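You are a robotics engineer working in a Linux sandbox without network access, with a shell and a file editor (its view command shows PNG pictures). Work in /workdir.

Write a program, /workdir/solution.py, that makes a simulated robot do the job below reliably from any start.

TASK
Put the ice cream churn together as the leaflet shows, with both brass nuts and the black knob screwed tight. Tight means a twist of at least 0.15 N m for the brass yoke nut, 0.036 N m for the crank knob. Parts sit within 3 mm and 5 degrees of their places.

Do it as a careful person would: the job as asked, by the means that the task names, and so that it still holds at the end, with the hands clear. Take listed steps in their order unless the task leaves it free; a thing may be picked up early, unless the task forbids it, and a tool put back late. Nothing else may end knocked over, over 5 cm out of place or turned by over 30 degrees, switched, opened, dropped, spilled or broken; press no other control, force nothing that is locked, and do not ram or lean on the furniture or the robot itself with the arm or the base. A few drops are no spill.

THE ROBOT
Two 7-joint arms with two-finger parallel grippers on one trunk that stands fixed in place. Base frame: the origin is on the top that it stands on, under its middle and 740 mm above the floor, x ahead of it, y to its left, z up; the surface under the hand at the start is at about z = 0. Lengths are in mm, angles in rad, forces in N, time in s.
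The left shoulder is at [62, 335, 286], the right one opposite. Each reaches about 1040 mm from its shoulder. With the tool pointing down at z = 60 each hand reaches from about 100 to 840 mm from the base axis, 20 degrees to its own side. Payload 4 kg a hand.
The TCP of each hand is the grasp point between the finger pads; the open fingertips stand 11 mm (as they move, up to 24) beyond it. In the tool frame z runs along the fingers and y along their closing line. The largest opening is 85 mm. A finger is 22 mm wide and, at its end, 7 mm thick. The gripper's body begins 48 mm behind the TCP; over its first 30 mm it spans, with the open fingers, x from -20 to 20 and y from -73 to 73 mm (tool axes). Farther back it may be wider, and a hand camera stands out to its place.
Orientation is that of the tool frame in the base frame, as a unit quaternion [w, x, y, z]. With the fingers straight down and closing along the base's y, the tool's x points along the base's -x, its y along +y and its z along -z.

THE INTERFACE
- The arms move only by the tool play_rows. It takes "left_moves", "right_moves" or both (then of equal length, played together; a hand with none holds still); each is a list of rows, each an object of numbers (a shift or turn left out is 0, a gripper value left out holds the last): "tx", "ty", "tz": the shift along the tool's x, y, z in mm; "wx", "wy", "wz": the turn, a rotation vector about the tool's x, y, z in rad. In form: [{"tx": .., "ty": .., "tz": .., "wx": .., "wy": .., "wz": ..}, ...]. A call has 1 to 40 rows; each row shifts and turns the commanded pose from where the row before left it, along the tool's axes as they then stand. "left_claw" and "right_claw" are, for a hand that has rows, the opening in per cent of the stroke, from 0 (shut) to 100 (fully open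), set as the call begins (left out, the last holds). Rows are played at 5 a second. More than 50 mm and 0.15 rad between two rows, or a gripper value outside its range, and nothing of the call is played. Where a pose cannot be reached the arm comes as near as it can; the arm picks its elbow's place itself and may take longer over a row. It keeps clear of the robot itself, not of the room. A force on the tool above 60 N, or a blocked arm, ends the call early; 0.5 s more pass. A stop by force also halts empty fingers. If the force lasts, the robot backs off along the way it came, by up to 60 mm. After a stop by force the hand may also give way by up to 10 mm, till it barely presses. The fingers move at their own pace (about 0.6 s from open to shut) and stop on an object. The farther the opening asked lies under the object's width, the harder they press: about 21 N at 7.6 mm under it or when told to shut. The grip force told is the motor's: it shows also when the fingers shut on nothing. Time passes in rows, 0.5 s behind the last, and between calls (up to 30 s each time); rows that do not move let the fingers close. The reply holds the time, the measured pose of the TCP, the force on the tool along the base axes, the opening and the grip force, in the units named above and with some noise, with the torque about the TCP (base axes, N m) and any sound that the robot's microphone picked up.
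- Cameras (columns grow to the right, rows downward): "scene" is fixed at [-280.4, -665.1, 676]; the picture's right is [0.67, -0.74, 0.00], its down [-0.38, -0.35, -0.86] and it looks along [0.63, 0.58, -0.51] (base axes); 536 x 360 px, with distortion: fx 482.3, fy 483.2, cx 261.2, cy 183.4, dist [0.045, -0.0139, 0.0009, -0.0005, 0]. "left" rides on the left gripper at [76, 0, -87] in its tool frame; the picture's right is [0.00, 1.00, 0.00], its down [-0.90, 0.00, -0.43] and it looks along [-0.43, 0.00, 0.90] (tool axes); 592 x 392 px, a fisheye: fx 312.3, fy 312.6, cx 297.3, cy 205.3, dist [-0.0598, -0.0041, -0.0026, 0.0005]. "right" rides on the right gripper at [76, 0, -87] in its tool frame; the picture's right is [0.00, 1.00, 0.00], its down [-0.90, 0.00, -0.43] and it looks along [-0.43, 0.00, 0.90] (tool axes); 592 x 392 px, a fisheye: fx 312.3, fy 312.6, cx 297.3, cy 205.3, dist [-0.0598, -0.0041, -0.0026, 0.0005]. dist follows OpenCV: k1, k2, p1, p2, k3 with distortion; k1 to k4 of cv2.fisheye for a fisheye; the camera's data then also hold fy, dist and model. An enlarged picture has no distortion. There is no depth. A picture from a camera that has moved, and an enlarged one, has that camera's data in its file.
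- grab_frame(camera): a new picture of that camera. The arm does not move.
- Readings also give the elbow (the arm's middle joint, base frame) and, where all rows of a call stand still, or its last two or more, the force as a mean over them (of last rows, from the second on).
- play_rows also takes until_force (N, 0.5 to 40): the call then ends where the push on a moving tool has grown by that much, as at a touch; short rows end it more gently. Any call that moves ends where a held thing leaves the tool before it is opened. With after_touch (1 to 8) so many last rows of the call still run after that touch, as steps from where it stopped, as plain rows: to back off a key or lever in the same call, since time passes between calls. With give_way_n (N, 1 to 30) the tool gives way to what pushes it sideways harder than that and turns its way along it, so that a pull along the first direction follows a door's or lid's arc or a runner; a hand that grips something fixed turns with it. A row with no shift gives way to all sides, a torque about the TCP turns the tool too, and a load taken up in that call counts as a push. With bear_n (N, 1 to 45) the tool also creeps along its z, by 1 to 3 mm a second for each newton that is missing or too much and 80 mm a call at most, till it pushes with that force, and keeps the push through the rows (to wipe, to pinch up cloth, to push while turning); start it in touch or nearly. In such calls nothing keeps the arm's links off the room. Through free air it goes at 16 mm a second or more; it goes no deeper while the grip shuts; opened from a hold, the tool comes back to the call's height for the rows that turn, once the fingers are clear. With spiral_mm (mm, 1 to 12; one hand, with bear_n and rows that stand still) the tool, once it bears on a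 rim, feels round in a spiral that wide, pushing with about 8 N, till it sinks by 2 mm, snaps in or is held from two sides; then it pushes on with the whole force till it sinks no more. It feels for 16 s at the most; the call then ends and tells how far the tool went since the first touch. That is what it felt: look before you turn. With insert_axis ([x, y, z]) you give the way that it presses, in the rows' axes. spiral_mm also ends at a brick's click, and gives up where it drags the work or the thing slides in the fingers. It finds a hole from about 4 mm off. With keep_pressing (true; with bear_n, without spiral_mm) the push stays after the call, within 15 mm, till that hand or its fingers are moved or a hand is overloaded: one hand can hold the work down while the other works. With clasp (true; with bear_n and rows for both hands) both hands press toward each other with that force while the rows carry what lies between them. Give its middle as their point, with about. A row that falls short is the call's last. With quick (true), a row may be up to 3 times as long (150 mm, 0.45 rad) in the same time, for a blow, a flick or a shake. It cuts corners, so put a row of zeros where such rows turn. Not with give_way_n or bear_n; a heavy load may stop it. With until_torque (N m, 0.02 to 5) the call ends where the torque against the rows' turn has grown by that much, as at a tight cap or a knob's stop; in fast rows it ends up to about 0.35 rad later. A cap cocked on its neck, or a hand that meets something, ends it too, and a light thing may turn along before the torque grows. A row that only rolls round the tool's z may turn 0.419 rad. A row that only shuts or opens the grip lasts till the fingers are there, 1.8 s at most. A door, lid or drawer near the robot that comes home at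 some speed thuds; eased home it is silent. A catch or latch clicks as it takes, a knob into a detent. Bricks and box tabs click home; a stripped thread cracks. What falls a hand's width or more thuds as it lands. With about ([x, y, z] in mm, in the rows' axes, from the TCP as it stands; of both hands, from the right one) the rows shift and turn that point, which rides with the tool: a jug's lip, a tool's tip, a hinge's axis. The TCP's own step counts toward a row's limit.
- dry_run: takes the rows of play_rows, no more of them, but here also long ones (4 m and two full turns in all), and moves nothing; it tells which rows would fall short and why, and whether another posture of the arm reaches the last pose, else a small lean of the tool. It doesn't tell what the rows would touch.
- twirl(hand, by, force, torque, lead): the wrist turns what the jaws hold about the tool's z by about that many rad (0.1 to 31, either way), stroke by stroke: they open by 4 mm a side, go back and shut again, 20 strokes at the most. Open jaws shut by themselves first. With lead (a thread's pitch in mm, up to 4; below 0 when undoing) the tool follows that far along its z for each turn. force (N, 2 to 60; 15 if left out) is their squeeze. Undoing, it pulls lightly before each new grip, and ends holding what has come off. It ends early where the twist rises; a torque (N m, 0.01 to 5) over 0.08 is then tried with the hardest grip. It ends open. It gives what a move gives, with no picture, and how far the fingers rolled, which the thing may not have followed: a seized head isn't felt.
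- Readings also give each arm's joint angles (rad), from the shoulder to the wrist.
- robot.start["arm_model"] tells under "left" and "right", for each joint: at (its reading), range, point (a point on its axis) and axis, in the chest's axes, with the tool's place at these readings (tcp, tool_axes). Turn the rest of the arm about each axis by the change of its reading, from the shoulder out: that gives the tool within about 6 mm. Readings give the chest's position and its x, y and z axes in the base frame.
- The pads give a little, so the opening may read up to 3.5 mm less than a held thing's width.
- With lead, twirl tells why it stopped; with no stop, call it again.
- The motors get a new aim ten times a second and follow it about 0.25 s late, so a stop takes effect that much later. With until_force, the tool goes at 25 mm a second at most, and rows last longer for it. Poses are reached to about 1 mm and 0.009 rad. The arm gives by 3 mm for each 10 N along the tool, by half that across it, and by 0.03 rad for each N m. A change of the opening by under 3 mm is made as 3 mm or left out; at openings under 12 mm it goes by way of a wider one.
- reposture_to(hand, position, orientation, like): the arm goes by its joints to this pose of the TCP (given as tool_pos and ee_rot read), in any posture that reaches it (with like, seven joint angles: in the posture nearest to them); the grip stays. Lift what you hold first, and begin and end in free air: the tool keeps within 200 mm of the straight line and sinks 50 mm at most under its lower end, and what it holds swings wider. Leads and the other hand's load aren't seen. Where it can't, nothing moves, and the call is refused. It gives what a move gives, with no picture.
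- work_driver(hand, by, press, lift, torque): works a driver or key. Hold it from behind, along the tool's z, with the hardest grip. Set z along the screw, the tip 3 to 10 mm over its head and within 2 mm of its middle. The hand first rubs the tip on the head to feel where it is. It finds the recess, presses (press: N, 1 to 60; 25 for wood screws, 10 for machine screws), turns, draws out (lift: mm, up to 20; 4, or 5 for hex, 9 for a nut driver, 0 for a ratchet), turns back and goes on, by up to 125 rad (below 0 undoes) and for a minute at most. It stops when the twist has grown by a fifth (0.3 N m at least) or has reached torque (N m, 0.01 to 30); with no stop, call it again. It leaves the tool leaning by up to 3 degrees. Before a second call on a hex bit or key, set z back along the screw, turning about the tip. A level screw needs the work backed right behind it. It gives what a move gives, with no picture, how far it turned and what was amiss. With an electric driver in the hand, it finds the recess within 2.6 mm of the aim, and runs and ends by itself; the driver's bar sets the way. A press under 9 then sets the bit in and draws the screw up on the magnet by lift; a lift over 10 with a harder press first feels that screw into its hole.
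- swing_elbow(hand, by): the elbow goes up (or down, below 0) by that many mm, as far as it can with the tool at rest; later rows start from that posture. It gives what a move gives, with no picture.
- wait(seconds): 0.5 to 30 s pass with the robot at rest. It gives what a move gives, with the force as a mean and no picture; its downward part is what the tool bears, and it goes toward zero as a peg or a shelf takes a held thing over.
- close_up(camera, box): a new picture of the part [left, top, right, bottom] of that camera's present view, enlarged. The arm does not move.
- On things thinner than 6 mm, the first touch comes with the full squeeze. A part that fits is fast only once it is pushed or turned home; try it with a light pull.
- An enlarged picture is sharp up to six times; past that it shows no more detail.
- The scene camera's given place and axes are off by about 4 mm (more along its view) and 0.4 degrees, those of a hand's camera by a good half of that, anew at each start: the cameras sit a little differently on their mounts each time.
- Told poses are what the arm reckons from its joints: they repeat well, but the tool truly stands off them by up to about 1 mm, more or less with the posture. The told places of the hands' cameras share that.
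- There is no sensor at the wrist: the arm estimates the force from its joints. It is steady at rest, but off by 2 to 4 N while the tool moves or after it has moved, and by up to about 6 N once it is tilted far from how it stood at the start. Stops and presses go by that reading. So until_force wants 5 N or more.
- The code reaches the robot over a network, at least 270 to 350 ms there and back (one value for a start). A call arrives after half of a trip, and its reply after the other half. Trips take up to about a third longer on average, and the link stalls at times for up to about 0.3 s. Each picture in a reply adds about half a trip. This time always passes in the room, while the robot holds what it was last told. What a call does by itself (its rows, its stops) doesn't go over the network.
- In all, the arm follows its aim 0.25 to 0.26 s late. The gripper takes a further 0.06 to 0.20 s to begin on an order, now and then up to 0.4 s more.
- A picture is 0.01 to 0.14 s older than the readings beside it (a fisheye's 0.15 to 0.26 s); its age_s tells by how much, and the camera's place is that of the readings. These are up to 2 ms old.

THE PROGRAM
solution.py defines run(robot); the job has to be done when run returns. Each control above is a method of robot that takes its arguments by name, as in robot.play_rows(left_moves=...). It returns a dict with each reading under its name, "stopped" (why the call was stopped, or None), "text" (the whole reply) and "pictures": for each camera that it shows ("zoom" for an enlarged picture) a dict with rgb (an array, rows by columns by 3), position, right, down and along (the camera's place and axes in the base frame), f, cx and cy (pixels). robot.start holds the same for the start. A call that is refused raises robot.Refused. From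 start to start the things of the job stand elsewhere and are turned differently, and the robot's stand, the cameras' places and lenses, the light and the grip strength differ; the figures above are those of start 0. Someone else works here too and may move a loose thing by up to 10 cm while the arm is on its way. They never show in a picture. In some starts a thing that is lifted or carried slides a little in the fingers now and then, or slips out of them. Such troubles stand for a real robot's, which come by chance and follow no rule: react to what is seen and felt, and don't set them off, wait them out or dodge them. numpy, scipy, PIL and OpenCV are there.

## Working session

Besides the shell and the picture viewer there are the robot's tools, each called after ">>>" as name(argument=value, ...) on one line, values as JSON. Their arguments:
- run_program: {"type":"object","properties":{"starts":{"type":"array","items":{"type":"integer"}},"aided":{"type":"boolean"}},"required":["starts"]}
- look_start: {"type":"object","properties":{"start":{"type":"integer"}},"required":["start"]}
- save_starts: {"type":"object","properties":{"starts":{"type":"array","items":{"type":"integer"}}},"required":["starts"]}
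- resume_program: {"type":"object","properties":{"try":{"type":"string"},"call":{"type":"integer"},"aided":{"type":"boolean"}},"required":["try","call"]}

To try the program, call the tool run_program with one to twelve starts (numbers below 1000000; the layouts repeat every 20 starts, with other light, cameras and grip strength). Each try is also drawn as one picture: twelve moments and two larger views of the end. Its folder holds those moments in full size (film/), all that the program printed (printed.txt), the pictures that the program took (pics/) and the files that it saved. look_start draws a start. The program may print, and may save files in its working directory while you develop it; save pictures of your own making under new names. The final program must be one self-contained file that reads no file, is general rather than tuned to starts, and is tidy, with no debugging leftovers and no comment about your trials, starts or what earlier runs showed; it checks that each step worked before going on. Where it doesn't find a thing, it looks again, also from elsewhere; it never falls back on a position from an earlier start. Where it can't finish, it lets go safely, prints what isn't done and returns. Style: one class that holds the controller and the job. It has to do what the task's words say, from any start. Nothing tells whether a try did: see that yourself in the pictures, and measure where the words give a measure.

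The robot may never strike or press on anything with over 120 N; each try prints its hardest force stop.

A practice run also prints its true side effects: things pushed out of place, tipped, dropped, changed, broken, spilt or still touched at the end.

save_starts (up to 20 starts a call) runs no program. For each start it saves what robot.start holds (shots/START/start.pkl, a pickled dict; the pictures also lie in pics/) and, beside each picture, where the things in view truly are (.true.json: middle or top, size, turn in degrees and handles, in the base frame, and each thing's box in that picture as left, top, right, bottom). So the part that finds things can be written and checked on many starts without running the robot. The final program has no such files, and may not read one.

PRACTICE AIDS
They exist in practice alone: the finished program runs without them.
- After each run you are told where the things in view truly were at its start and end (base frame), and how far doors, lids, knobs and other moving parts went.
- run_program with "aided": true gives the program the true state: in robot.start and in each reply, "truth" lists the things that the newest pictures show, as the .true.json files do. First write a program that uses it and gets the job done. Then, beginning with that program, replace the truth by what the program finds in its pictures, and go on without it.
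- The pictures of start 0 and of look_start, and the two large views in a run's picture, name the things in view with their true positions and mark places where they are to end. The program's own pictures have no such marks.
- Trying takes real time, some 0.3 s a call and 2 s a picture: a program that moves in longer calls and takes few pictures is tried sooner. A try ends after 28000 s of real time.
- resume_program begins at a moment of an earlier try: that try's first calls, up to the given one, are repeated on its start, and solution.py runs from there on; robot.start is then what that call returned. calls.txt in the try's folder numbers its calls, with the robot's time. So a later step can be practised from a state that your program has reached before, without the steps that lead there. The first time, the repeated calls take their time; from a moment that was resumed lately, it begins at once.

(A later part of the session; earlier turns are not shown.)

View /workdir/tmp/all_scene_0.png

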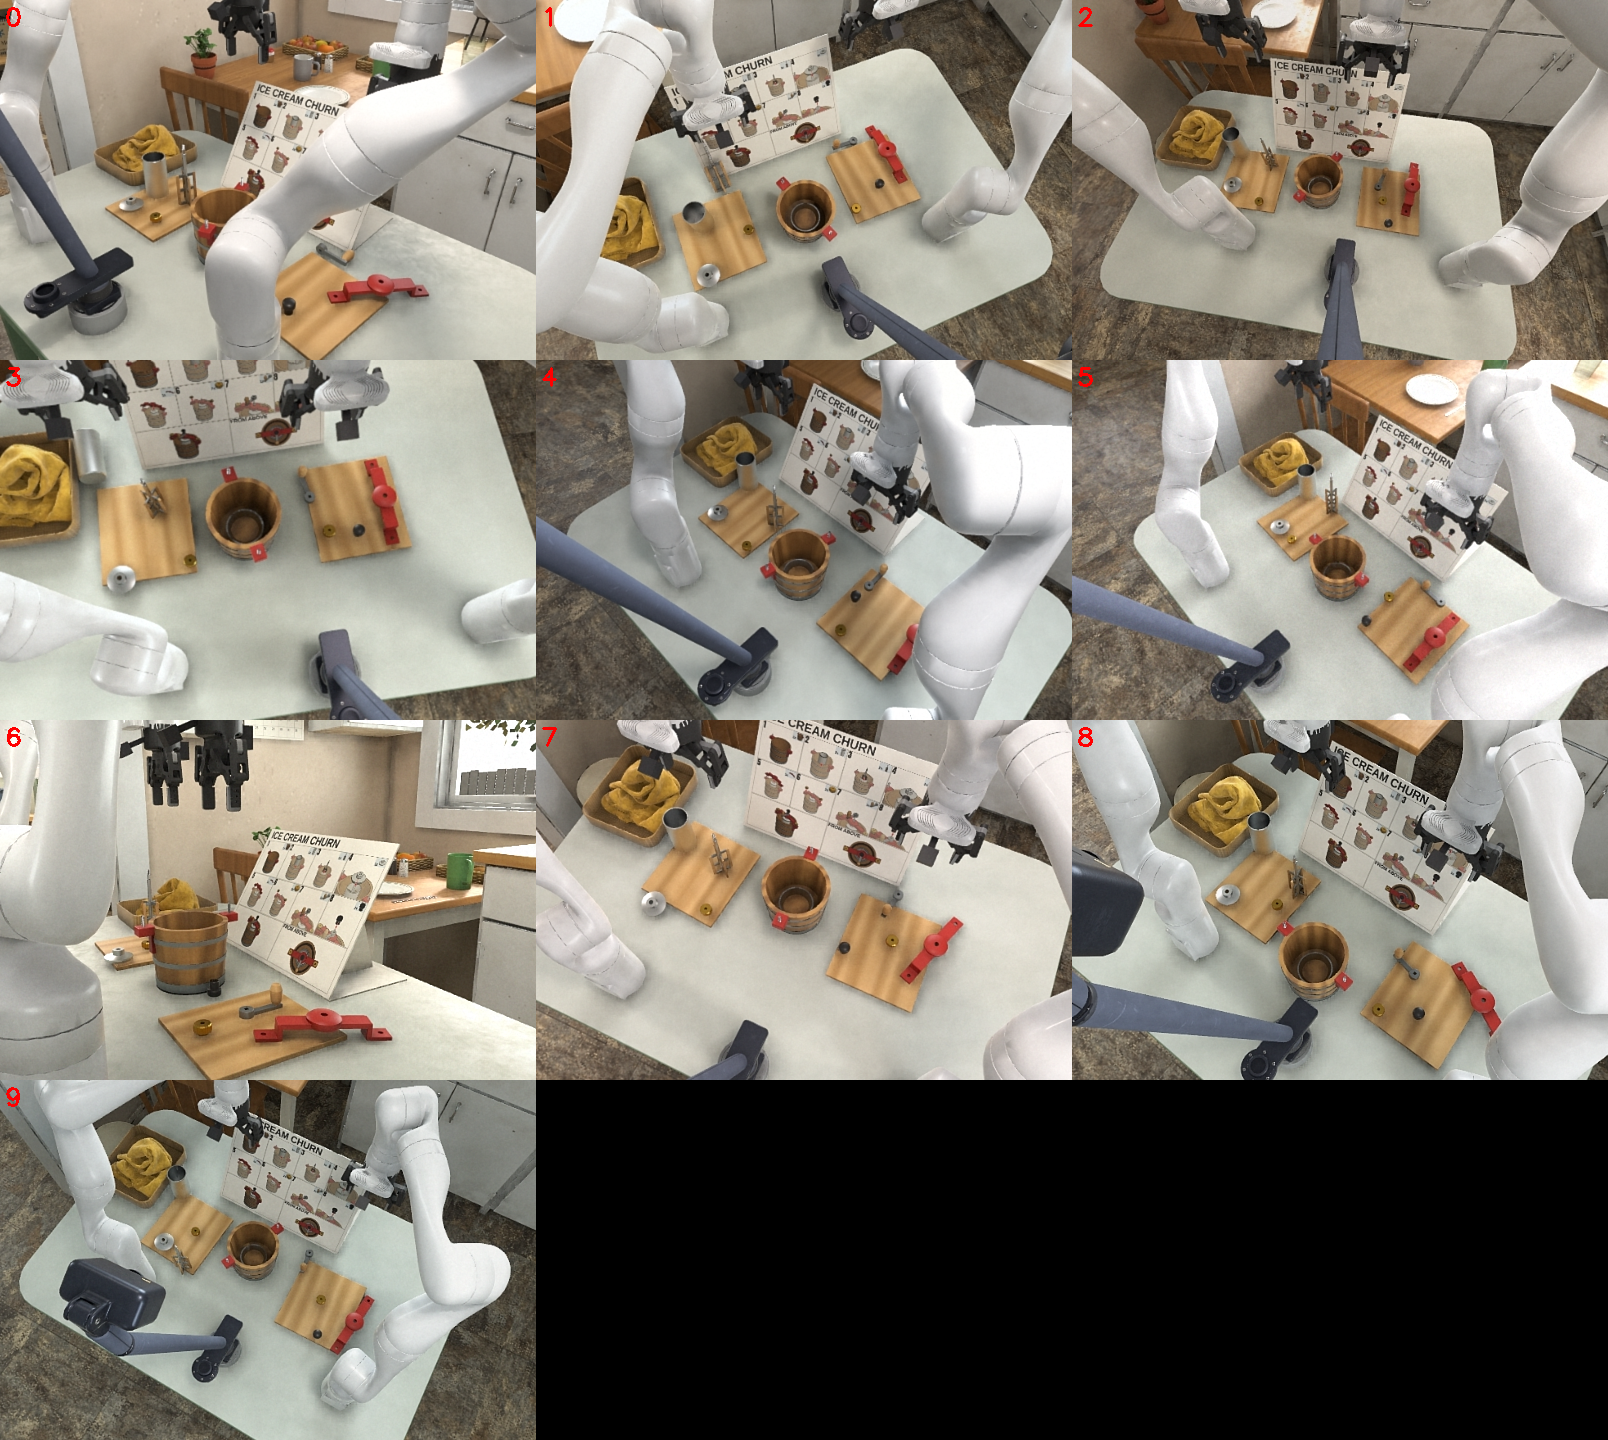

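View /workdir/tmp/all_scene_1.png

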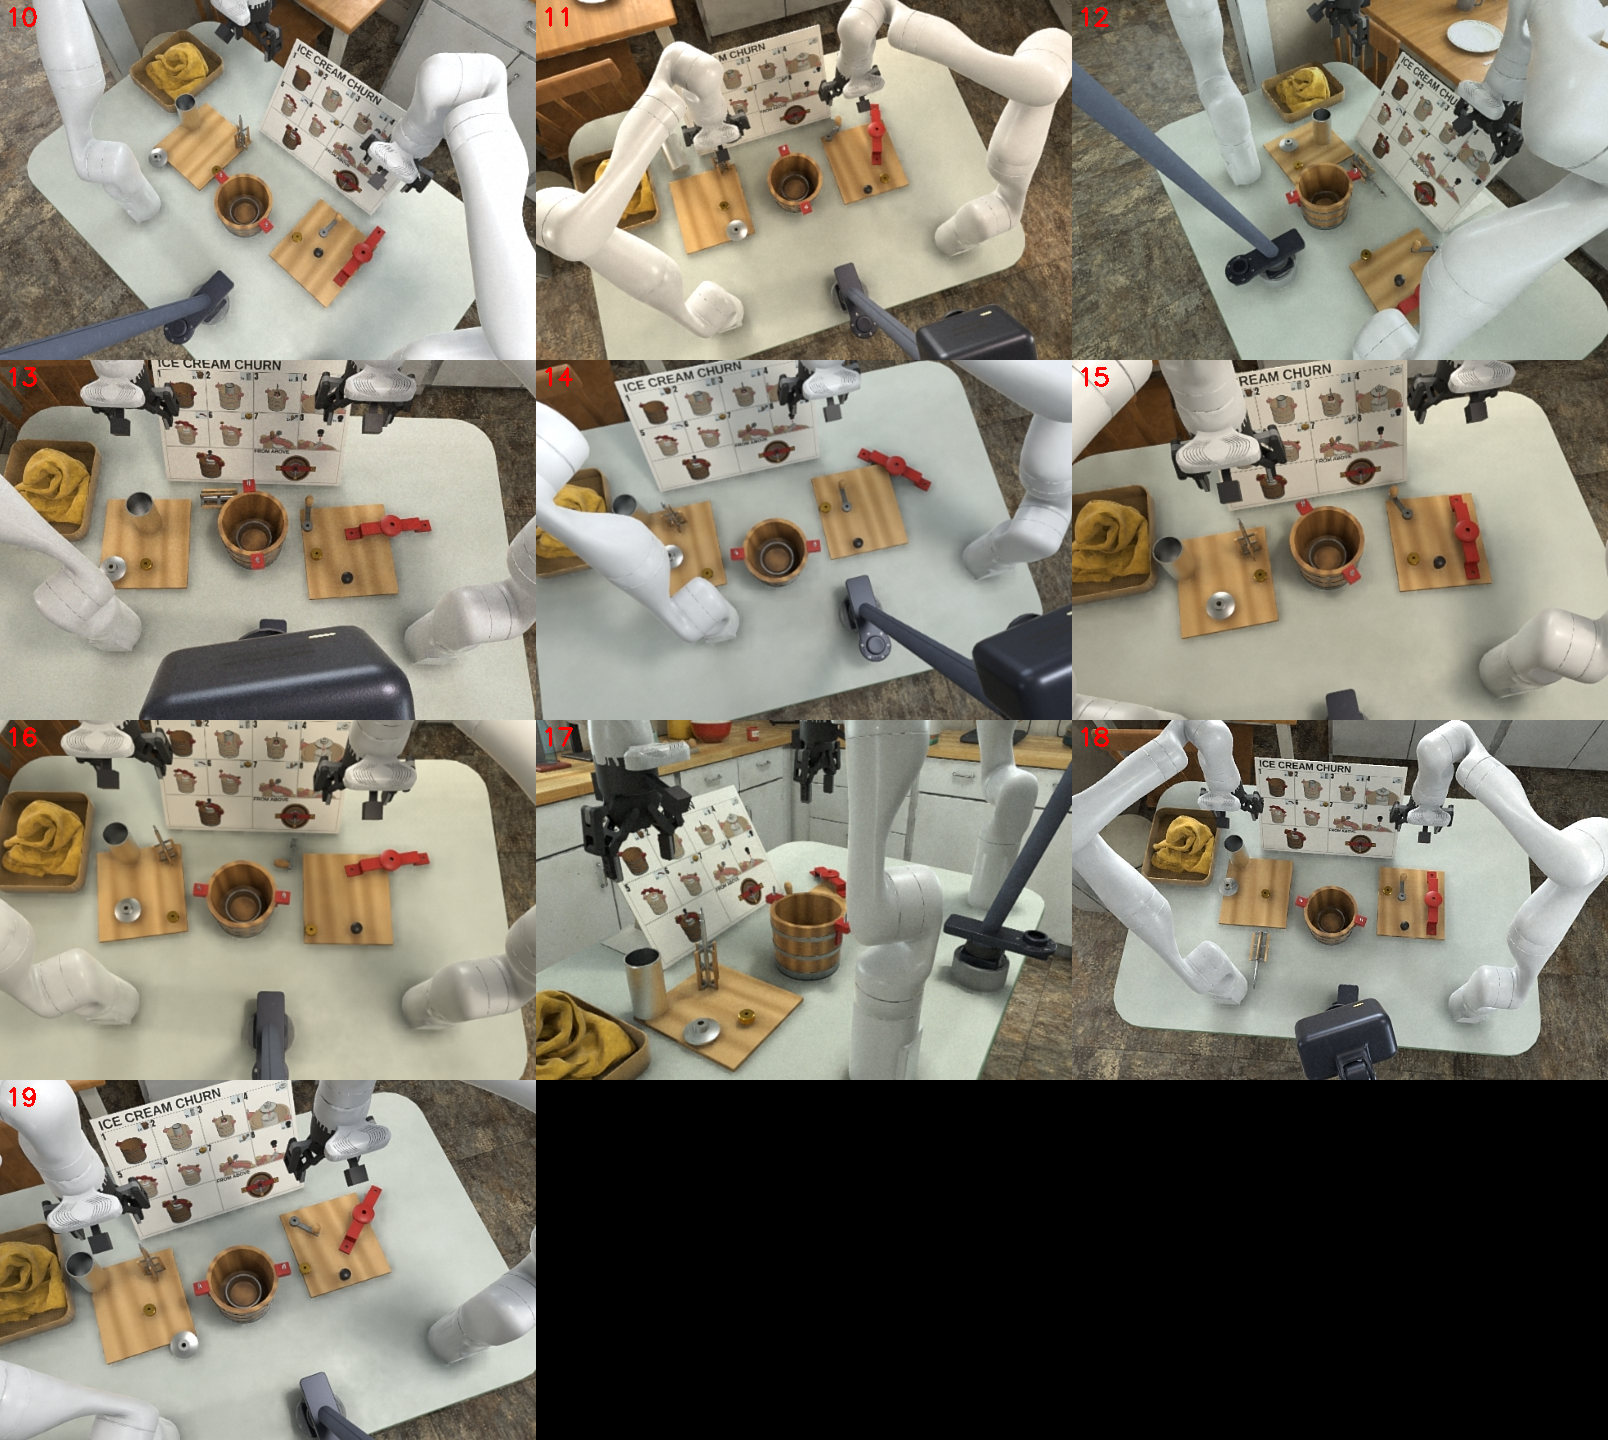

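```bash
cd /workdir; python3 -c "
import json,pickle
from collections import defaultdict
D=defaultdict(list)
for i in range(20):
    seen={}
    for c in ['scene','left','right']:
        for t in json.load(open(f'shots/{i}/pics/000_{c}.true.json'))['things']:
            seen[(t['name'],tuple(t['centre']))]=t
    for k,t in seen.items(): D[t['name']].append((i,t))
for n,l in D.items():
    print(n)
    for i,t in l: print('  ',i,t['centre'],t['size'],t['yaw'],t['tilt'],t['foot_top_z'], {k:v for k,v in t.items() if k not in ('name','centre','size','yaw','tilt','foot_top_z','box')})
"
```

```text
ice cream pail
   0 [293.0, -42.0, 72.0] [202.0, 144.0, 144.0] 21.0 0 [0.0, 144.0] {}
   1 [212.0, 7.0, 72.0] [202.0, 144.0, 144.0] -161.0 0 [0.0, 144.0] {}
   2 [248.0, 109.0, 72.0] [202.0, 144.0, 144.0] -30.0 0 [0.0, 144.0] {}
   3 [322.0, 132.0, 72.0] [202.0, 144.0, 144.0] 12.0 0 [0.0, 144.0] {}
   4 [258.0, 95.0, 72.0] [202.0, 144.0, 144.0] 167.0 0 [0.0, 144.0] {}
   5 [305.0, 63.0, 72.0] [202.0, 144.0, 144.0] 91.0 0 [0.0, 144.0] {}
   6 [353.0, 65.0, 72.0] [202.0, 144.0, 144.0] -177.0 0 [0.0, 144.0] {}
   7 [366.0, 52.0, 72.0] [202.0, 144.0, 144.0] -178.0 0 [0.0, 144.0] {}
   8 [160.0, 55.0, 72.0] [202.0, 144.0, 144.0] 84.0 0 [0.0, 144.0] {}
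   9 [279.0, 62.0, 72.0] [202.0, 144.0, 144.0] 156.0 0 [0.0, 144.0] {}
   10 [234.0, 101.0, 72.0] [202.0, 144.0, 144.0] -95.0 0 [0.0, 144.0] {}
   11 [330.0, 49.0, 72.0] [202.0, 144.0, 144.0] -178.0 0 [0.0, 144.0] {}
   12 [193.0, 87.0, 72.0] [202.0, 144.0, 144.0] -9.0 0 [0.0, 144.0] {}
   13 [273.0, 49.0, 72.0] [202.0, 144.0, 144.0] 9.0 0 [0.0, 144.0] {}
   14 [173.0, 163.0, 72.0] [202.0, 144.0, 144.0] -97.0 0 [0.0, 144.0] {}
   15 [357.0, -30.0, 72.0] [202.0, 144.0, 144.0] 22.0 0 [0.0, 144.0] {}
   16 [273.0, 63.0, 72.0] [202.0, 144.0, 144.0] -95.0 0 [0.0, 144.0] {}
   17 [305.0, 135.0, 72.0] [202.0, 144.0, 144.0] 173.0 0 [0.0, 144.0] {}
   18 [270.0, 62.0, 72.0] [202.0, 144.0, 144.0] 76.0 0 [0.0, 144.0] {}
   19 [300.0, 68.0, 72.0] [202.0, 144.0, 144.0] -95.0 0 [0.0, 144.0] {}
cream can
   0 [333.0, 259.0, 63.0] [58.0, 58.0, 108.0] 179.0 0 [9.0, 117.0] {}
   1 [310.0, 269.0, 63.0] [58.0, 58.0, 108.0] 20.0 0 [9.0, 117.0] {}
   2 [352.0, 421.0, 63.0] [58.0, 58.0, 108.0] -28.0 0 [9.0, 117.0] {}
   3 [536.0, 450.0, 29.0] [58.0, 58.0, 108.0] 96.0 90 [-8.0, 66.0] {}
   4 [386.0, 436.0, 63.0] [58.0, 58.0, 108.0] -73.0 0 [9.0, 117.0] {}
   5 [460.0, 370.0, 63.0] [58.0, 58.0, 108.0] -22.0 0 [9.0, 117.0] {}
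   6 [546.0, 335.0, 28.0] [58.0, 58.0, 108.0] -80.0 90 [-12.0, 69.0] {}
   7 [409.0, 375.0, 63.0] [58.0, 58.0, 108.0] -153.0 0 [9.0, 117.0] {}
   8 [357.0, 381.0, 63.0] [58.0, 58.0, 108.0] 93.0 0 [9.0, 117.0] {}
   9 [370.0, 380.0, 63.0] [58.0, 58.0, 108.0] -92.0 0 [9.0, 117.0] {}
   10 [334.0, 424.0, 63.0] [58.0, 58.0, 108.0] 0.0 0 [9.0, 117.0] {}
   11 [537.0, 354.0, 28.0] [58.0, 58.0, 108.0] -82.0 90 [-6.0, 63.0] {}
   12 [324.0, 314.0, 63.0] [58.0, 58.0, 108.0] -136.0 0 [9.0, 117.0] {}
   13 [308.0, 294.0, 63.0] [58.0, 58.0, 108.0] 36.0 0 [9.0, 117.0] {}
   14 [355.0, 476.0, 63.0] [58.0, 58.0, 108.0] -74.0 0 [9.0, 117.0] {}
   15 [397.0, 280.0, 63.0] [58.0, 58.0, 108.0] 12.0 0 [9.0, 117.0] {}
   16 [407.0, 340.0, 63.0] [58.0, 58.0, 108.0] -79.0 0 [9.0, 117.0] {}
   17 [453.0, 415.0, 63.0] [58.0, 58.0, 108.0] -55.0 0 [9.0, 117.0] {}
   18 [457.0, 360.0, 63.0] [58.0, 58.0, 108.0] -89.0 0 [9.0, 117.0] {}
   19 [438.0, 378.0, 63.0] [58.0, 58.0, 108.0] 100.0 0 [9.0, 117.0] {}
ice cream dasher
   0 [355.0, 164.0, 92.0] [50.0, 50.0, 165.0] -110.0 0 [9.0, 174.0] {}
   1 [432.0, 188.0, 77.0] [50.0, 50.0, 165.0] -84.0 39 [-4.0, 158.0] {}
   2 [315.0, 295.0, 92.0] [50.0, 50.0, 165.0] -90.0 0 [9.0, 174.0] {}
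   3 [396.0, 314.0, 92.0] [50.0, 50.0, 165.0] -124.0 0 [9.0, 174.0] {}
   4 [335.0, 260.0, 92.0] [50.0, 50.0, 165.0] 38.0 0 [9.0, 174.0] {}
   5 [467.0, 262.0, 92.0] [50.0, 50.0, 165.0] 97.0 0 [9.0, 174.0] {}
   6 [379.0, 373.0, 92.0] [50.0, 50.0, 165.0] 33.0 0 [9.0, 174.0] {}
   7 [380.0, 252.0, 92.0] [50.0, 50.0, 165.0] 144.0 0 [9.0, 174.0] {}
   8 [302.0, 220.0, 92.0] [50.0, 50.0, 165.0] 9.0 0 [9.0, 174.0] {}
   9 [153.0, 233.0, 92.0] [50.0, 50.0, 165.0] -157.0 0 [9.0, 174.0] {}
   10 [385.0, 255.0, 92.0] [50.0, 50.0, 165.0] 78.0 0 [9.0, 174.0] {}
   11 [458.0, 230.0, 92.0] [50.0, 50.0, 165.0] 62.0 0 [9.0, 174.0] {}
   12 [358.0, 103.0, 19.0] [50.0, 50.0, 165.0] 0.0 90 [-16.0, 54.0] {}
   13 [376.0, 96.0, 25.0] [50.0, 50.0, 165.0] -176.0 90 [0.0, 50.0] {}
   14 [320.0, 382.0, 92.0] [50.0, 50.0, 165.0] 91.0 0 [9.0, 174.0] {}
   15 [407.0, 130.0, 92.0] [50.0, 50.0, 165.0] -80.0 0 [9.0, 174.0] {}
   16 [398.0, 244.0, 92.0] [50.0, 50.0, 165.0] -64.0 0 [9.0, 174.0] {}
   17 [412.0, 312.0, 92.0] [50.0, 50.0, 165.0] 84.0 0 [9.0, 174.0] {}
   18 [140.0, 261.0, 25.0] [50.0, 50.0, 165.0] 90.0 90 [0.0, 50.0] {}
   19 [415.0, 245.0, 92.0] [50.0, 50.0, 165.0] -90.0 0 [9.0, 174.0] {}
can cover
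   0 [249.0, 254.0, 21.0] [59.0, 59.0, 24.0] -36.0 0 [9.0, 33.0] {}
   1 [169.0, 299.0, 21.0] [59.0, 59.0, 24.0] -108.0 0 [9.0, 33.0] {}
   2 [218.0, 405.0, 21.0] [59.0, 59.0, 24.0] -80.0 0 [9.0, 33.0] {}
   3 [250.0, 402.0, 21.0] [59.0, 59.0, 24.0] -130.0 0 [9.0, 33.0] {}
   4 [245.0, 410.0, 21.0] [59.0, 59.0, 24.0] 113.0 0 [9.0, 33.0] {}
   5 [300.0, 319.0, 21.0] [59.0, 59.0, 24.0] -169.0 0 [9.0, 33.0] {}
   6 [261.0, 236.0, 21.0] [59.0, 59.0, 24.0] -100.0 0 [9.0, 33.0] {}
   7 [232.0, 357.0, 17.0] [59.0, 59.0, 24.0] -23.0 13 [-3.0, 37.0] {}
   8 [188.0, 352.0, 21.0] [59.0, 59.0, 24.0] -59.0 0 [9.0, 33.0] {}
   9 [192.0, 328.0, 21.0] [59.0, 59.0, 24.0] -150.0 0 [9.0, 33.0] {}
   10 [181.0, 405.0, 18.0] [59.0, 59.0, 24.0] 81.0 15 [-3.0, 38.0] {}
   11 [265.0, 243.0, 21.0] [59.0, 59.0, 24.0] -171.0 0 [9.0, 33.0] {}
   12 [219.0, 346.0, 21.0] [59.0, 59.0, 24.0] -87.0 0 [9.0, 33.0] {}
   13 [192.0, 362.0, 21.0] [59.0, 59.0, 24.0] -169.0 0 [9.0, 33.0] {}
   14 [240.0, 415.0, 21.0] [59.0, 59.0, 24.0] 86.0 0 [9.0, 33.0] {}
   15 [296.0, 208.0, 21.0] [59.0, 59.0, 24.0] 88.0 0 [9.0, 33.0] {}
   16 [265.0, 326.0, 21.0] [59.0, 59.0, 24.0] -126.0 0 [9.0, 33.0] {}
   17 [335.0, 415.0, 21.0] [59.0, 59.0, 24.0] -179.0 0 [9.0, 33.0] {}
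   18 [359.0, 380.0, 21.0] [59.0, 59.0, 24.0] -50.0 0 [9.0, 33.0] {}
   19 [230.0, 226.0, 18.0] [59.0, 59.0, 24.0] -8.0 14 [-2.0, 38.0] {}
churn yoke
   0 [396.0, -363.0, 23.0] [202.0, 49.0, 35.0] 142.0 3 [0.0, 46.0] {}
   1 [306.0, -290.0, 23.0] [202.0, 49.0, 35.0] -178.0 3 [0.0, 46.0] {}
   2 [304.0, -191.0, 27.0] [202.0, 49.0, 35.0] 173.0 0 [9.0, 44.0] {}
   3 [345.0, -176.0, 27.0] [202.0, 49.0, 35.0] 2.0 0 [9.0, 44.0] {}
   4 [329.0, -223.0, 27.0] [202.0, 49.0, 35.0] -176.0 0 [9.0, 44.0] {}
   5 [357.0, -235.0, 27.0] [202.0, 49.0, 35.0] 0.0 0 [9.0, 44.0] {}
   6 [430.0, -248.0, 23.0] [202.0, 49.0, 35.0] -24.0 3 [0.0, 46.0] {}
   7 [401.0, -272.0, 23.0] [202.0, 49.0, 35.0] 160.0 3 [0.0, 46.0] {}
   8 [323.0, -283.0, 23.0] [202.0, 49.0, 35.0] 61.0 3 [0.0, 46.0] {}
   9 [246.0, -287.0, 23.0] [202.0, 49.0, 35.0] 173.0 3 [0.0, 46.0] {}
   10 [362.0, -205.0, 23.0] [202.0, 49.0, 35.0] 1.0 3 [0.0, 46.0] {}
   11 [426.0, -237.0, 23.0] [202.0, 49.0, 35.0] -19.0 3 [0.0, 46.0] {}
   12 [260.0, -255.0, 27.0] [202.0, 49.0, 35.0] -2.0 0 [9.0, 44.0] {}
   13 [315.0, -262.0, 23.0] [202.0, 49.0, 35.0] -80.0 3 [0.0, 46.0] {}
   14 [340.0, -187.0, 18.0] [202.0, 49.0, 35.0] -132.0 0 [0.0, 35.0] {}
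   15 [356.0, -338.0, 27.0] [202.0, 49.0, 35.0] -5.0 0 [9.0, 44.0] {}
   16 [388.0, -275.0, 23.0] [202.0, 49.0, 35.0] 102.0 3 [0.0, 46.0] {}
   17 [444.0, -208.0, 23.0] [202.0, 49.0, 35.0] -34.0 3 [0.0, 46.0] {}
   18 [357.0, -235.0, 27.0] [202.0, 49.0, 35.0] 0.0 0 [9.0, 44.0] {}
   19 [394.0, -259.0, 23.0] [202.0, 49.0, 35.0] -47.0 3 [0.0, 46.0] {}
ice cream crank
   0 [446.0, -227.0, 12.0] [78.0, 24.0, 42.0] -88.0 85 [-5.0, 29.0] {}
   1 [382.0, -194.0, 21.0] [78.0, 24.0, 42.0] 88.0 0 [0.0, 42.0] {}
   2 [316.0, -91.0, 30.0] [78.0, 24.0, 42.0] -18.0 0 [9.0, 51.0] {}
   3 [402.0, -15.0, 30.0] [78.0, 24.0, 42.0] 9.0 0 [9.0, 51.0] {}
   4 [389.0, -56.0, 30.0] [78.0, 24.0, 42.0] 0.0 0 [9.0, 51.0] {}
   5 [458.0, -157.0, 30.0] [78.0, 24.0, 42.0] 88.0 0 [9.0, 51.0] {}
   6 [391.0, -136.0, 30.0] [78.0, 24.0, 42.0] 0.0 0 [9.0, 51.0] {}
   7 [464.0, -150.0, 30.0] [78.0, 24.0, 42.0] 168.0 0 [9.0, 51.0] {}
   8 [299.0, -104.0, 30.0] [78.0, 24.0, 42.0] 76.0 0 [9.0, 51.0] {}
   9 [351.0, -80.0, 30.0] [78.0, 24.0, 42.0] -172.0 0 [9.0, 51.0] {}
   10 [367.0, -97.0, 30.0] [78.0, 24.0, 42.0] -4.0 0 [9.0, 51.0] {}
   11 [473.0, -117.0, 29.0] [78.0, 24.0, 42.0] -52.0 17 [-1.0, 59.0] {}
   12 [348.0, -163.0, 30.0] [78.0, 24.0, 42.0] 150.0 0 [9.0, 51.0] {}
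   13 [340.0, -75.0, 30.0] [78.0, 24.0, 42.0] -2.0 0 [9.0, 51.0] {}
   14 [292.0, -39.0, 30.0] [78.0, 24.0, 42.0] -1.0 0 [9.0, 51.0] {}
   15 [455.0, -216.0, 30.0] [78.0, 24.0, 42.0] 23.0 0 [9.0, 51.0] {}
   16 [415.0, -33.0, 12.0] [78.0, 24.0, 42.0] 170.0 85 [-5.0, 29.0] {}
   17 [470.0, -81.0, 30.0] [78.0, 24.0, 42.0] -13.0 13 [0.0, 59.0] {}
   18 [394.0, -145.0, 30.0] [78.0, 24.0, 42.0] 0.0 0 [9.0, 51.0] {}
   19 [414.0, -120.0, 30.0] [78.0, 24.0, 42.0] -138.0 0 [9.0, 51.0] {}
brass yoke nut
   0 [252.0, 160.0, 18.0] [27.0, 27.0, 17.0] 9.0 0 [9.0, 26.0] {}
   0 [250.0, -184.0, 18.0] [27.0, 27.0, 17.0] 35.0 0 [9.0, 26.0] {}
   1 [242.0, 162.0, 18.0] [27.0, 27.0, 17.0] 6.0 0 [9.0, 26.0] {}
   1 [184.0, -134.0, 18.0] [27.0, 27.0, 17.0] -19.0 0 [9.0, 26.0] {}
   2 [172.0, 300.0, 18.0] [27.0, 27.0, 17.0] -83.0 0 [9.0, 26.0] {}
   2 [240.0, -102.0, 18.0] [27.0, 27.0, 17.0] -4.0 0 [9.0, 26.0] {}
   3 [268.0, 256.0, 18.0] [27.0, 27.0, 17.0] -139.0 0 [9.0, 26.0] {}
   3 [291.0, -47.0, 18.0] [27.0, 27.0, 17.0] -111.0 0 [9.0, 26.0] {}
   4 [224.0, 261.0, 18.0] [27.0, 27.0, 17.0] -107.0 0 [9.0, 26.0] {}
   4 [218.0, -84.0, 18.0] [27.0, 27.0, 17.0] -35.0 0 [9.0, 26.0] {}
   5 [294.0, 254.0, 18.0] [27.0, 27.0, 17.0] -10.0 0 [9.0, 26.0] {}
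   5 [365.0, -78.0, 18.0] [27.0, 27.0, 17.0] 53.0 0 [9.0, 26.0] {}
   6 [337.0, 276.0, 18.0] [27.0, 27.0, 17.0] 129.0 0 [9.0, 26.0] {}
   6 [281.0, -153.0, 18.0] [27.0, 27.0, 17.0] 168.0 0 [9.0, 26.0] {}
   7 [268.0, 236.0, 18.0] [27.0, 27.0, 17.0] 159.0 0 [9.0, 26.0] {}
   7 [376.0, -182.0, 18.0] [27.0, 27.0, 17.0] -131.0 0 [9.0, 26.0] {}
   8 [239.0, 235.0, 18.0] [27.0, 27.0, 17.0] 20.0 0 [9.0, 26.0] {}
   8 [172.0, -112.0, 18.0] [27.0, 27.0, 17.0] -113.0 0 [9.0, 26.0] {}
   9 [268.0, 263.0, 18.0] [27.0, 27.0, 17.0] 95.0 0 [9.0, 26.0] {}
   9 [262.0, -174.0, 18.0] [27.0, 27.0, 17.0] -41.0 0 [9.0, 26.0] {}
   10 [270.0, 249.0, 18.0] [27.0, 27.0, 17.0] -103.0 0 [9.0, 26.0] {}
   10 [281.0, -51.0, 18.0] [27.0, 27.0, 17.0] -176.0 0 [9.0, 26.0] {}
   11 [345.0, 258.0, 18.0] [27.0, 27.0, 17.0] 39.0 0 [9.0, 26.0] {}
   11 [281.0, -210.0, 18.0] [27.0, 27.0, 17.0] -145.0 0 [9.0, 26.0] {}
   12 [201.0, 254.0, 18.0] [27.0, 27.0, 17.0] -177.0 0 [9.0, 26.0] {}
   12 [205.0, -95.0, 18.0] [27.0, 27.0, 17.0] 167.0 0 [9.0, 26.0] {}
   13 [205.0, 288.0, 18.0] [27.0, 27.0, 17.0] 86.0 0 [9.0, 26.0] {}
   13 [244.0, -94.0, 18.0] [27.0, 27.0, 17.0] 116.0 0 [9.0, 26.0] {}
   14 [178.0, 335.0, 18.0] [27.0, 27.0, 17.0] 107.0 0 [9.0, 26.0] {}
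   14 [275.0, 15.0, 18.0] [27.0, 27.0, 17.0] -74.0 0 [9.0, 26.0] {}
   15 [345.0, 118.0, 18.0] [27.0, 27.0, 17.0] -13.0 0 [9.0, 26.0] {}
   15 [321.0, -212.0, 18.0] [27.0, 27.0, 17.0] -55.0 0 [9.0, 26.0] {}
   16 [250.0, 222.0, 18.0] [27.0, 27.0, 17.0] 23.0 0 [9.0, 26.0] {}
   16 [223.0, -90.0, 18.0] [27.0, 27.0, 17.0] -50.0 0 [9.0, 26.0] {}
   17 [292.0, 352.0, 18.0] [27.0, 27.0, 17.0] 85.0 0 [9.0, 26.0] {}
   17 [277.0, -100.0, 18.0] [27.0, 27.0, 17.0] -45.0 0 [9.0, 26.0] {}
   18 [345.0, 266.0, 18.0] [27.0, 27.0, 17.0] 5.0 0 [9.0, 26.0] {}
   18 [382.0, -101.0, 18.0] [27.0, 27.0, 17.0] -97.0 0 [9.0, 26.0] {}
   19 [329.0, 278.0, 18.0] [27.0, 27.0, 17.0] -126.0 0 [9.0, 26.0] {}
   19 [312.0, -83.0, 18.0] [27.0, 27.0, 17.0] -37.0 0 [9.0, 26.0] {}
crank knob
   0 [237.0, -264.0, 24.0] [26.0, 26.0, 29.0] -94.0 0 [9.0, 38.0] {}
   1 [222.0, -224.0, 24.0] [26.0, 26.0, 29.0] 79.0 0 [9.0, 38.0] {}
   2 [163.0, -124.0, 24.0] [26.0, 26.0, 29.0] 28.0 0 [9.0, 38.0] {}
   3 [280.0, -108.0, 24.0] [26.0, 26.0, 29.0] -88.0 0 [9.0, 38.0] {}
   4 [310.0, -53.0, 24.0] [26.0, 26.0, 29.0] 107.0 0 [9.0, 38.0] {}
   5 [267.0, -86.0, 24.0] [26.0, 26.0, 29.0] 55.0 0 [9.0, 38.0] {}
   6 [362.0, -21.0, 15.0] [26.0, 26.0, 29.0] -165.0 180 [0.0, 29.0] {}
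   7 [313.0, -91.0, 24.0] [26.0, 26.0, 29.0] -7.0 0 [9.0, 38.0] {}
   8 [216.0, -187.0, 24.0] [26.0, 26.0, 29.0] -72.0 0 [9.0, 38.0] {}
   9 [164.0, -211.0, 24.0] [26.0, 26.0, 29.0] -69.0 0 [9.0, 38.0] {}
   10 [285.0, -120.0, 24.0] [26.0, 26.0, 29.0] 120.0 0 [9.0, 38.0] {}
   11 [262.0, -150.0, 24.0] [26.0, 26.0, 29.0] 114.0 0 [9.0, 38.0] {}
   12 [232.0, -195.0, 24.0] [26.0, 26.0, 29.0] -48.0 0 [9.0, 38.0] {}
   13 [188.0, -161.0, 24.0] [26.0, 26.0, 29.0] 39.0 0 [9.0, 38.0] {}
   14 [165.0, -39.0, 24.0] [26.0, 26.0, 29.0] 101.0 0 [9.0, 38.0] {}
   15 [300.0, -263.0, 24.0] [26.0, 26.0, 29.0] -95.0 0 [9.0, 38.0] {}
   16 [226.0, -190.0, 24.0] [26.0, 26.0, 29.0] -137.0 0 [9.0, 38.0] {}
   17 [383.0, 48.0, 13.0] [26.0, 26.0, 29.0] 48.0 100 [-4.0, 30.0] {}
   18 [272.0, -154.0, 24.0] [26.0, 26.0, 29.0] 11.0 0 [9.0, 38.0] {}
   19 [267.0, -163.0, 24.0] [26.0, 26.0, 29.0] -172.0 0 [9.0, 38.0] {}
churn leaflet
   0 [565.0, -40.0, 133.0] [420.0, 193.0, 265.0] -90.0 0 [0.0, 265.0] {}
   1 [516.0, 10.0, 133.0] [420.0, 193.0, 265.0] -90.0 0 [0.0, 265.0] {}
   2 [489.0, 96.0, 133.0] [420.0, 193.0, 265.0] -90.0 0 [0.0, 265.0] {}
   3 [599.0, 134.0, 133.0] [420.0, 193.0, 265.0] -89.0 0 [0.0, 265.0] {}
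   4 [567.0, 183.0, 133.0] [420.0, 193.0, 265.0] -90.0 0 [0.0, 265.0] {}
   5 [615.0, 60.0, 133.0] [420.0, 193.0, 265.0] -90.0 0 [0.0, 265.0] {}
   6 [615.0, 60.0, 133.0] [420.0, 193.0, 265.0] -90.0 0 [0.0, 265.0] {}
   7 [615.0, 60.0, 133.0] [420.0, 193.0, 265.0] -90.0 0 [0.0, 265.0] {}
   8 [502.0, 97.0, 133.0] [420.0, 193.0, 265.0] -90.0 0 [0.0, 265.0] {}
   9 [515.0, 60.0, 133.0] [420.0, 193.0, 265.0] -90.0 0 [0.0, 265.0] {}
   10 [561.0, 53.0, 133.0] [420.0, 193.0, 265.0] -88.0 0 [0.0, 265.0] {}
   11 [616.0, 81.0, 133.0] [420.0, 193.0, 265.0] -90.0 0 [0.0, 265.0] {}
   12 [515.0, 60.0, 133.0] [420.0, 193.0, 265.0] -90.0 0 [0.0, 265.0] {}
   13 [522.0, 59.0, 133.0] [420.0, 193.0, 265.0] -90.0 0 [0.0, 265.0] {}
   14 [512.0, 203.0, 133.0] [420.0, 193.0, 265.0] -90.0 0 [0.0, 265.0] {}
   15 [615.0, -40.0, 133.0] [420.0, 193.0, 265.0] -90.0 0 [0.0, 265.0] {}
   16 [569.0, 45.0, 133.0] [420.0, 193.0, 265.0] -91.0 0 [0.0, 265.0] {}
   17 [620.0, 106.0, 133.0] [420.0, 193.0, 265.0] -91.0 0 [0.0, 265.0] {}
   18 [593.0, 91.0, 133.0] [420.0, 193.0, 265.0] -90.0 0 [0.0, 265.0] {}
   19 [610.0, 53.0, 133.0] [420.0, 193.0, 265.0] -88.0 0 [0.0, 265.0] {}
right churn board
   0 [297.0, -279.0, 5.0] [200.0, 220.0, 9.0] -94.0 0 [0.0, 9.0] {}
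   1 [254.0, -222.0, 5.0] [200.0, 220.0, 9.0] -91.0 0 [0.0, 9.0] {}
   2 [255.0, -125.0, 5.0] [200.0, 220.0, 9.0] -90.0 0 [0.0, 9.0] {}
   3 [341.0, -116.0, 5.0] [200.0, 220.0, 9.0] -88.0 0 [0.0, 9.0] {}
   4 [305.0, -125.0, 5.0] [200.0, 220.0, 9.0] -90.0 0 [0.0, 9.0] {}
   5 [355.0, -175.0, 5.0] [200.0, 220.0, 9.0] -90.0 0 [0.0, 9.0] {}
   6 [352.0, -166.0, 5.0] [200.0, 220.0, 9.0] -90.0 0 [0.0, 9.0] {}
   7 [355.0, -175.0, 5.0] [200.0, 220.0, 9.0] -90.0 0 [0.0, 9.0] {}
   8 [255.0, -182.0, 5.0] [200.0, 220.0, 9.0] -90.0 0 [0.0, 9.0] {}
   9 [253.0, -180.0, 5.0] [200.0, 220.0, 9.0] -88.0 0 [0.0, 9.0] {}
   10 [305.0, -125.0, 5.0] [200.0, 220.0, 9.0] -90.0 0 [0.0, 9.0] {}
   11 [355.0, -175.0, 5.0] [200.0, 220.0, 9.0] -90.0 0 [0.0, 9.0] {}
   12 [261.0, -195.0, 5.0] [200.0, 220.0, 9.0] -92.0 0 [0.0, 9.0] {}
   13 [262.0, -167.0, 5.0] [200.0, 220.0, 9.0] -84.0 0 [0.0, 9.0] {}
   14 [253.0, -68.0, 5.0] [200.0, 220.0, 9.0] -91.0 0 [0.0, 9.0] {}
   15 [359.0, -278.0, 5.0] [200.0, 220.0, 9.0] -95.0 0 [0.0, 9.0] {}
   16 [305.0, -175.0, 5.0] [200.0, 220.0, 9.0] -90.0 0 [0.0, 9.0] {}
   17 [355.0, -125.0, 5.0] [200.0, 220.0, 9.0] -90.0 0 [0.0, 9.0] {}
   18 [355.0, -175.0, 5.0] [200.0, 220.0, 9.0] -90.0 0 [0.0, 9.0] {}
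   19 [355.0, -175.0, 5.0] [200.0, 220.0, 9.0] -90.0 0 [0.0, 9.0] {}
left churn board
   0 [311.0, 204.0, 5.0] [200.0, 220.0, 9.0] -91.0 0 [0.0, 9.0] {}
   1 [255.0, 245.0, 5.0] [200.0, 220.0, 9.0] -90.0 0 [0.0, 9.0] {}
   2 [255.0, 345.0, 5.0] [200.0, 220.0, 9.0] -90.0 0 [0.0, 9.0] {}
   3 [355.0, 345.0, 5.0] [200.0, 220.0, 9.0] -90.0 0 [0.0, 9.0] {}
   4 [305.0, 345.0, 5.0] [200.0, 220.0, 9.0] -90.0 0 [0.0, 9.0] {}
   5 [368.0, 292.0, 5.0] [200.0, 220.0, 9.0] -93.0 0 [0.0, 9.0] {}
   6 [355.0, 295.0, 5.0] [200.0, 220.0, 9.0] -90.0 0 [0.0, 9.0] {}
   7 [357.0, 299.0, 5.0] [200.0, 220.0, 9.0] -96.0 0 [0.0, 9.0] {}
   8 [255.0, 295.0, 5.0] [200.0, 220.0, 9.0] -90.0 0 [0.0, 9.0] {}
   9 [262.0, 291.0, 5.0] [200.0, 220.0, 9.0] -93.0 0 [0.0, 9.0] {}
   10 [305.0, 345.0, 5.0] [200.0, 220.0, 9.0] -90.0 0 [0.0, 9.0] {}
   11 [355.0, 295.0, 5.0] [200.0, 220.0, 9.0] -90.0 0 [0.0, 9.0] {}
   12 [266.0, 303.0, 5.0] [200.0, 220.0, 9.0] -87.0 0 [0.0, 9.0] {}
   13 [262.0, 299.0, 5.0] [200.0, 220.0, 9.0] -87.0 0 [0.0, 9.0] {}
   14 [255.0, 395.0, 5.0] [200.0, 220.0, 9.0] -90.0 0 [0.0, 9.0] {}
   15 [355.0, 195.0, 5.0] [200.0, 220.0, 9.0] -90.0 0 [0.0, 9.0] {}
   16 [315.0, 303.0, 5.0] [200.0, 220.0, 9.0] -82.0 0 [0.0, 9.0] {}
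   17 [355.0, 345.0, 5.0] [200.0, 220.0, 9.0] -90.0 0 [0.0, 9.0] {}
   18 [355.0, 295.0, 5.0] [200.0, 220.0, 9.0] -90.0 0 [0.0, 9.0] {}
   19 [355.0, 295.0, 5.0] [200.0, 220.0, 9.0] -90.0 0 [0.0, 9.0] {}
small yellow t-shirtTraceback (most recent call last):
  File "<string>", line 13, in <module>
    for i,t in l: print('  ',i,t['centre'],t['size'],t['yaw'],t['tilt'],t['foot_top_z'], {k:v for k,v in t.items() if k not in ('name','centre','size','yaw','tilt','foot_top_z','box')})
                                           ~^^^^^^^^
KeyError: 'size'
```

```bash
cd /workdir; cat > solution.py <<'EOF'
import numpy as np, cv2, time
from scipy.spatial.transform import Rotation as Rot

def show(r):
    print({k:(v if k!='pictures' else list(v)) for k,v in r.items() if k not in ('truth','arm_model')})

def run(robot):
    print([a for a in dir(robot) if not a.startswith('__')])
    s=robot.start
    print(s.get('truth'))
    t=time.time()
    r=robot.play_rows(left_moves=[{'tx':30}]*2); show(r); print(time.time()-t)
    r=robot.close_up(camera='left',box=[60,100,260,330]); show(r); print(time.time()-t)
    print({k:(v if k!='rgb' else v.shape) for k,v in r['pictures']['zoom'].items()})
    r=robot.grab_frame(camera='left'); show(r); print(time.time()-t)
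    r=robot.wait(seconds=1); show(r)
    r=robot.dry_run(left_moves=[{'tx':300},{'wz':3.0}]); show(r)
EOF
```

```text
(no output)
```

>>> run_program(starts=[0], aided=true)

```text
start 0: the program ran to its end; ended at 4 s after 5 calls; force stops 0; side effects: none; picture: runs/003_start0/film.png
truly, at the start (base frame, mm): ice cream pail middle [293.0, -42.0, 72.0], turned 21.0 degrees; cream can middle [333.0, 259.0, 63.0], turned 179.0 degrees; ice cream dasher middle [355.0, 164.0, 92.0], turned -110.0 degrees; can cover middle [249.0, 254.0, 21.0], turned -36.0 degrees; churn yoke middle [396.0, -363.0, 23.0], turned 142.0 degrees; ice cream crank middle [446.0, -227.0, 12.0], turned -88.0 degrees; brass yoke nut middle [252.0, 160.0, 18.0], turned 9.0 degrees; brass yoke nut middle [250.0, -184.0, 18.0], turned 35.0 degrees; crank knob middle [237.0, -264.0, 24.0], turned -94.0 degrees; churn leaflet middle [565.0, -40.0, 133.0], turned -90.0 degrees; right churn board middle [297.0, -279.0, 5.0], turned -94.0 degrees; left churn board middle [311.0, 204.0, 5.0], turned -91.0 degrees
truly, at the end (base frame, mm): ice cream pail middle [293.0, -42.0, 72.0], turned 21.0 degrees; cream can middle [333.0, 259.0, 63.0], turned 179.0 degrees; ice cream dasher middle [355.0, 164.0, 92.0], turned -110.0 degrees; can cover middle [249.0, 254.0, 21.0], turned -36.0 degrees; churn yoke middle [396.0, -363.0, 23.0], turned 142.0 degrees; ice cream crank middle [446.0, -227.0, 12.0], turned -88.0 degrees; brass yoke nut middle [252.0, 160.0, 18.0], turned 9.0 degrees; brass yoke nut middle [250.0, -184.0, 18.0], turned 35.0 degrees; crank knob middle [237.0, -264.0, 24.0], turned -94.0 degrees; churn leaflet middle [565.0, -40.0, 133.0], turned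 -90.0 degrees; right churn board middle [297.0, -279.0, 5.0], turned -94.0 degrees; left churn board middle [311.0, 204.0, 5.0], turned -91.0 degrees
cx and cy of its own': '', 'pictures': ['zoom']}
1.230989694595337
{'position': array([321.7,  48. , 478.4]), 'right': array([-0.0037,  1.    ,  0.0015]), 'down': array([0.9016, 0.0027, 0.4324]), 'along': array([ 0.4324,  0.003 , -0.9016]), 'f': 549.4, 'cx': 639.3, 'cy': 265.8, 'age_s': 0.184, 'rgb': (592, 592, 3)}
{'stopped': None, 'text': 'taken', 'taken': '', 'pictures': ['left']}
2.1810977458953857
{'stopped': None, 'text': 'clock: 4.0\nleft_tool_pos: [398.0, 48.3, 390.7]\nleft_ee_rot: [0.001, -0.002, 1.0, 0.0]\nleft_wrist_force: [0.0, -2.4, -0.7]\nleft_mean force: [-0.06, -2.36, -0.74]\nleft_wrist_torque: [0.33, 0.19, 0.1]\nleft_gripper_width: 85.2\nleft_grasp_force: 0.1\nleft_joint angles: [0.506, 0.319, -0.281, 1.22, 0.087, 1.613, 2.37]\nleft_elbow: [176.8, 272.0, 685.9]\nright_tool_pos: [414.6, -351.7, 337.6]\nright_ee_rot: [0.001, 0.001, 1.0, 0.0]\nright_wrist_force: [0.1, 0.1, 0.2]\nright_mean force: [0.12, 0.19, 0.2]\nright_wrist_torque: [-0.01, 0.02, -0.04]\nright_gripper_width: 85.2\nright_grasp_force: 0.1\nright_joint angles: [2.011, -0.67, 1.319, 1.67, 0.648, 1.646, 2.442]\nright_elbow: [178.0, -557.9, 620.1]\nchest position: [0.0, 0.1, 285.9]\nchest axes: [[1.0, 0.0, 0.0], [0.0, 1.0, 0.0], [0.0, 0.0, 1.0]]', 'clock': 4.0, 'left_tool_pos': [398.0, 48.3, 390.7], 'left_ee_rot': [0.001, -0.002, 1.0, 0.0], 'left_wrist_force': [0.0, -2.4, -0.7], 'left_mean force': [-0.06, -2.36, -0.74], 'left_wrist_torque': [0.33, 0.19, 0.1], 'left_gripper_width': 85.2, 'left_grasp_force': 0.1, 'left_joint angles': [0.506, 0.319, -0.281, 1.22, 0.087, 1.613, 2.37], 'left_elbow': [176.8, 272.0, 685.9], 'right_tool_pos': [414.6, -351.7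, 337.6], 'right_ee_rot': [0.001, 0.001, 1.0, 0.0], 'right_wrist_force': [0.1, 0.1, 0.2], 'right_mean force': [0.12, 0.19, 0.2], 'right_wrist_torque': [-0.01, 0.02, -0.04], 'right_gripper_width': 85.2, 'right_grasp_force': 0.1, 'right_joint angles': [2.011, -0.67, 1.319, 1.67, 0.648, 1.646, 2.442], 'right_elbow': [178.0, -557.9, 620.1], 'chest position': [0.0, 0.1, 285.9], 'chest axes': [[1.0, 0.0, 0.0], [0.0, 1.0, 0.0], [0.0, 0.0, 1.0]], 'pictures': []}
{'stopped': None, 'text': 'left hand would fall short: row 2 (row 2: joint 6, 7 at its end (1 is at the shoulder); short by 2.0 mm and 0.401 rad; another posture of the arm reaches the last pose)', 'left hand would fall short': 'row 2 (row 2: joint 6, 7 at its end (1 is at the shoulder); short by 2.0 mm and 0.401 rad; another posture of the arm reaches the last pose)', 'pictures': []}
```

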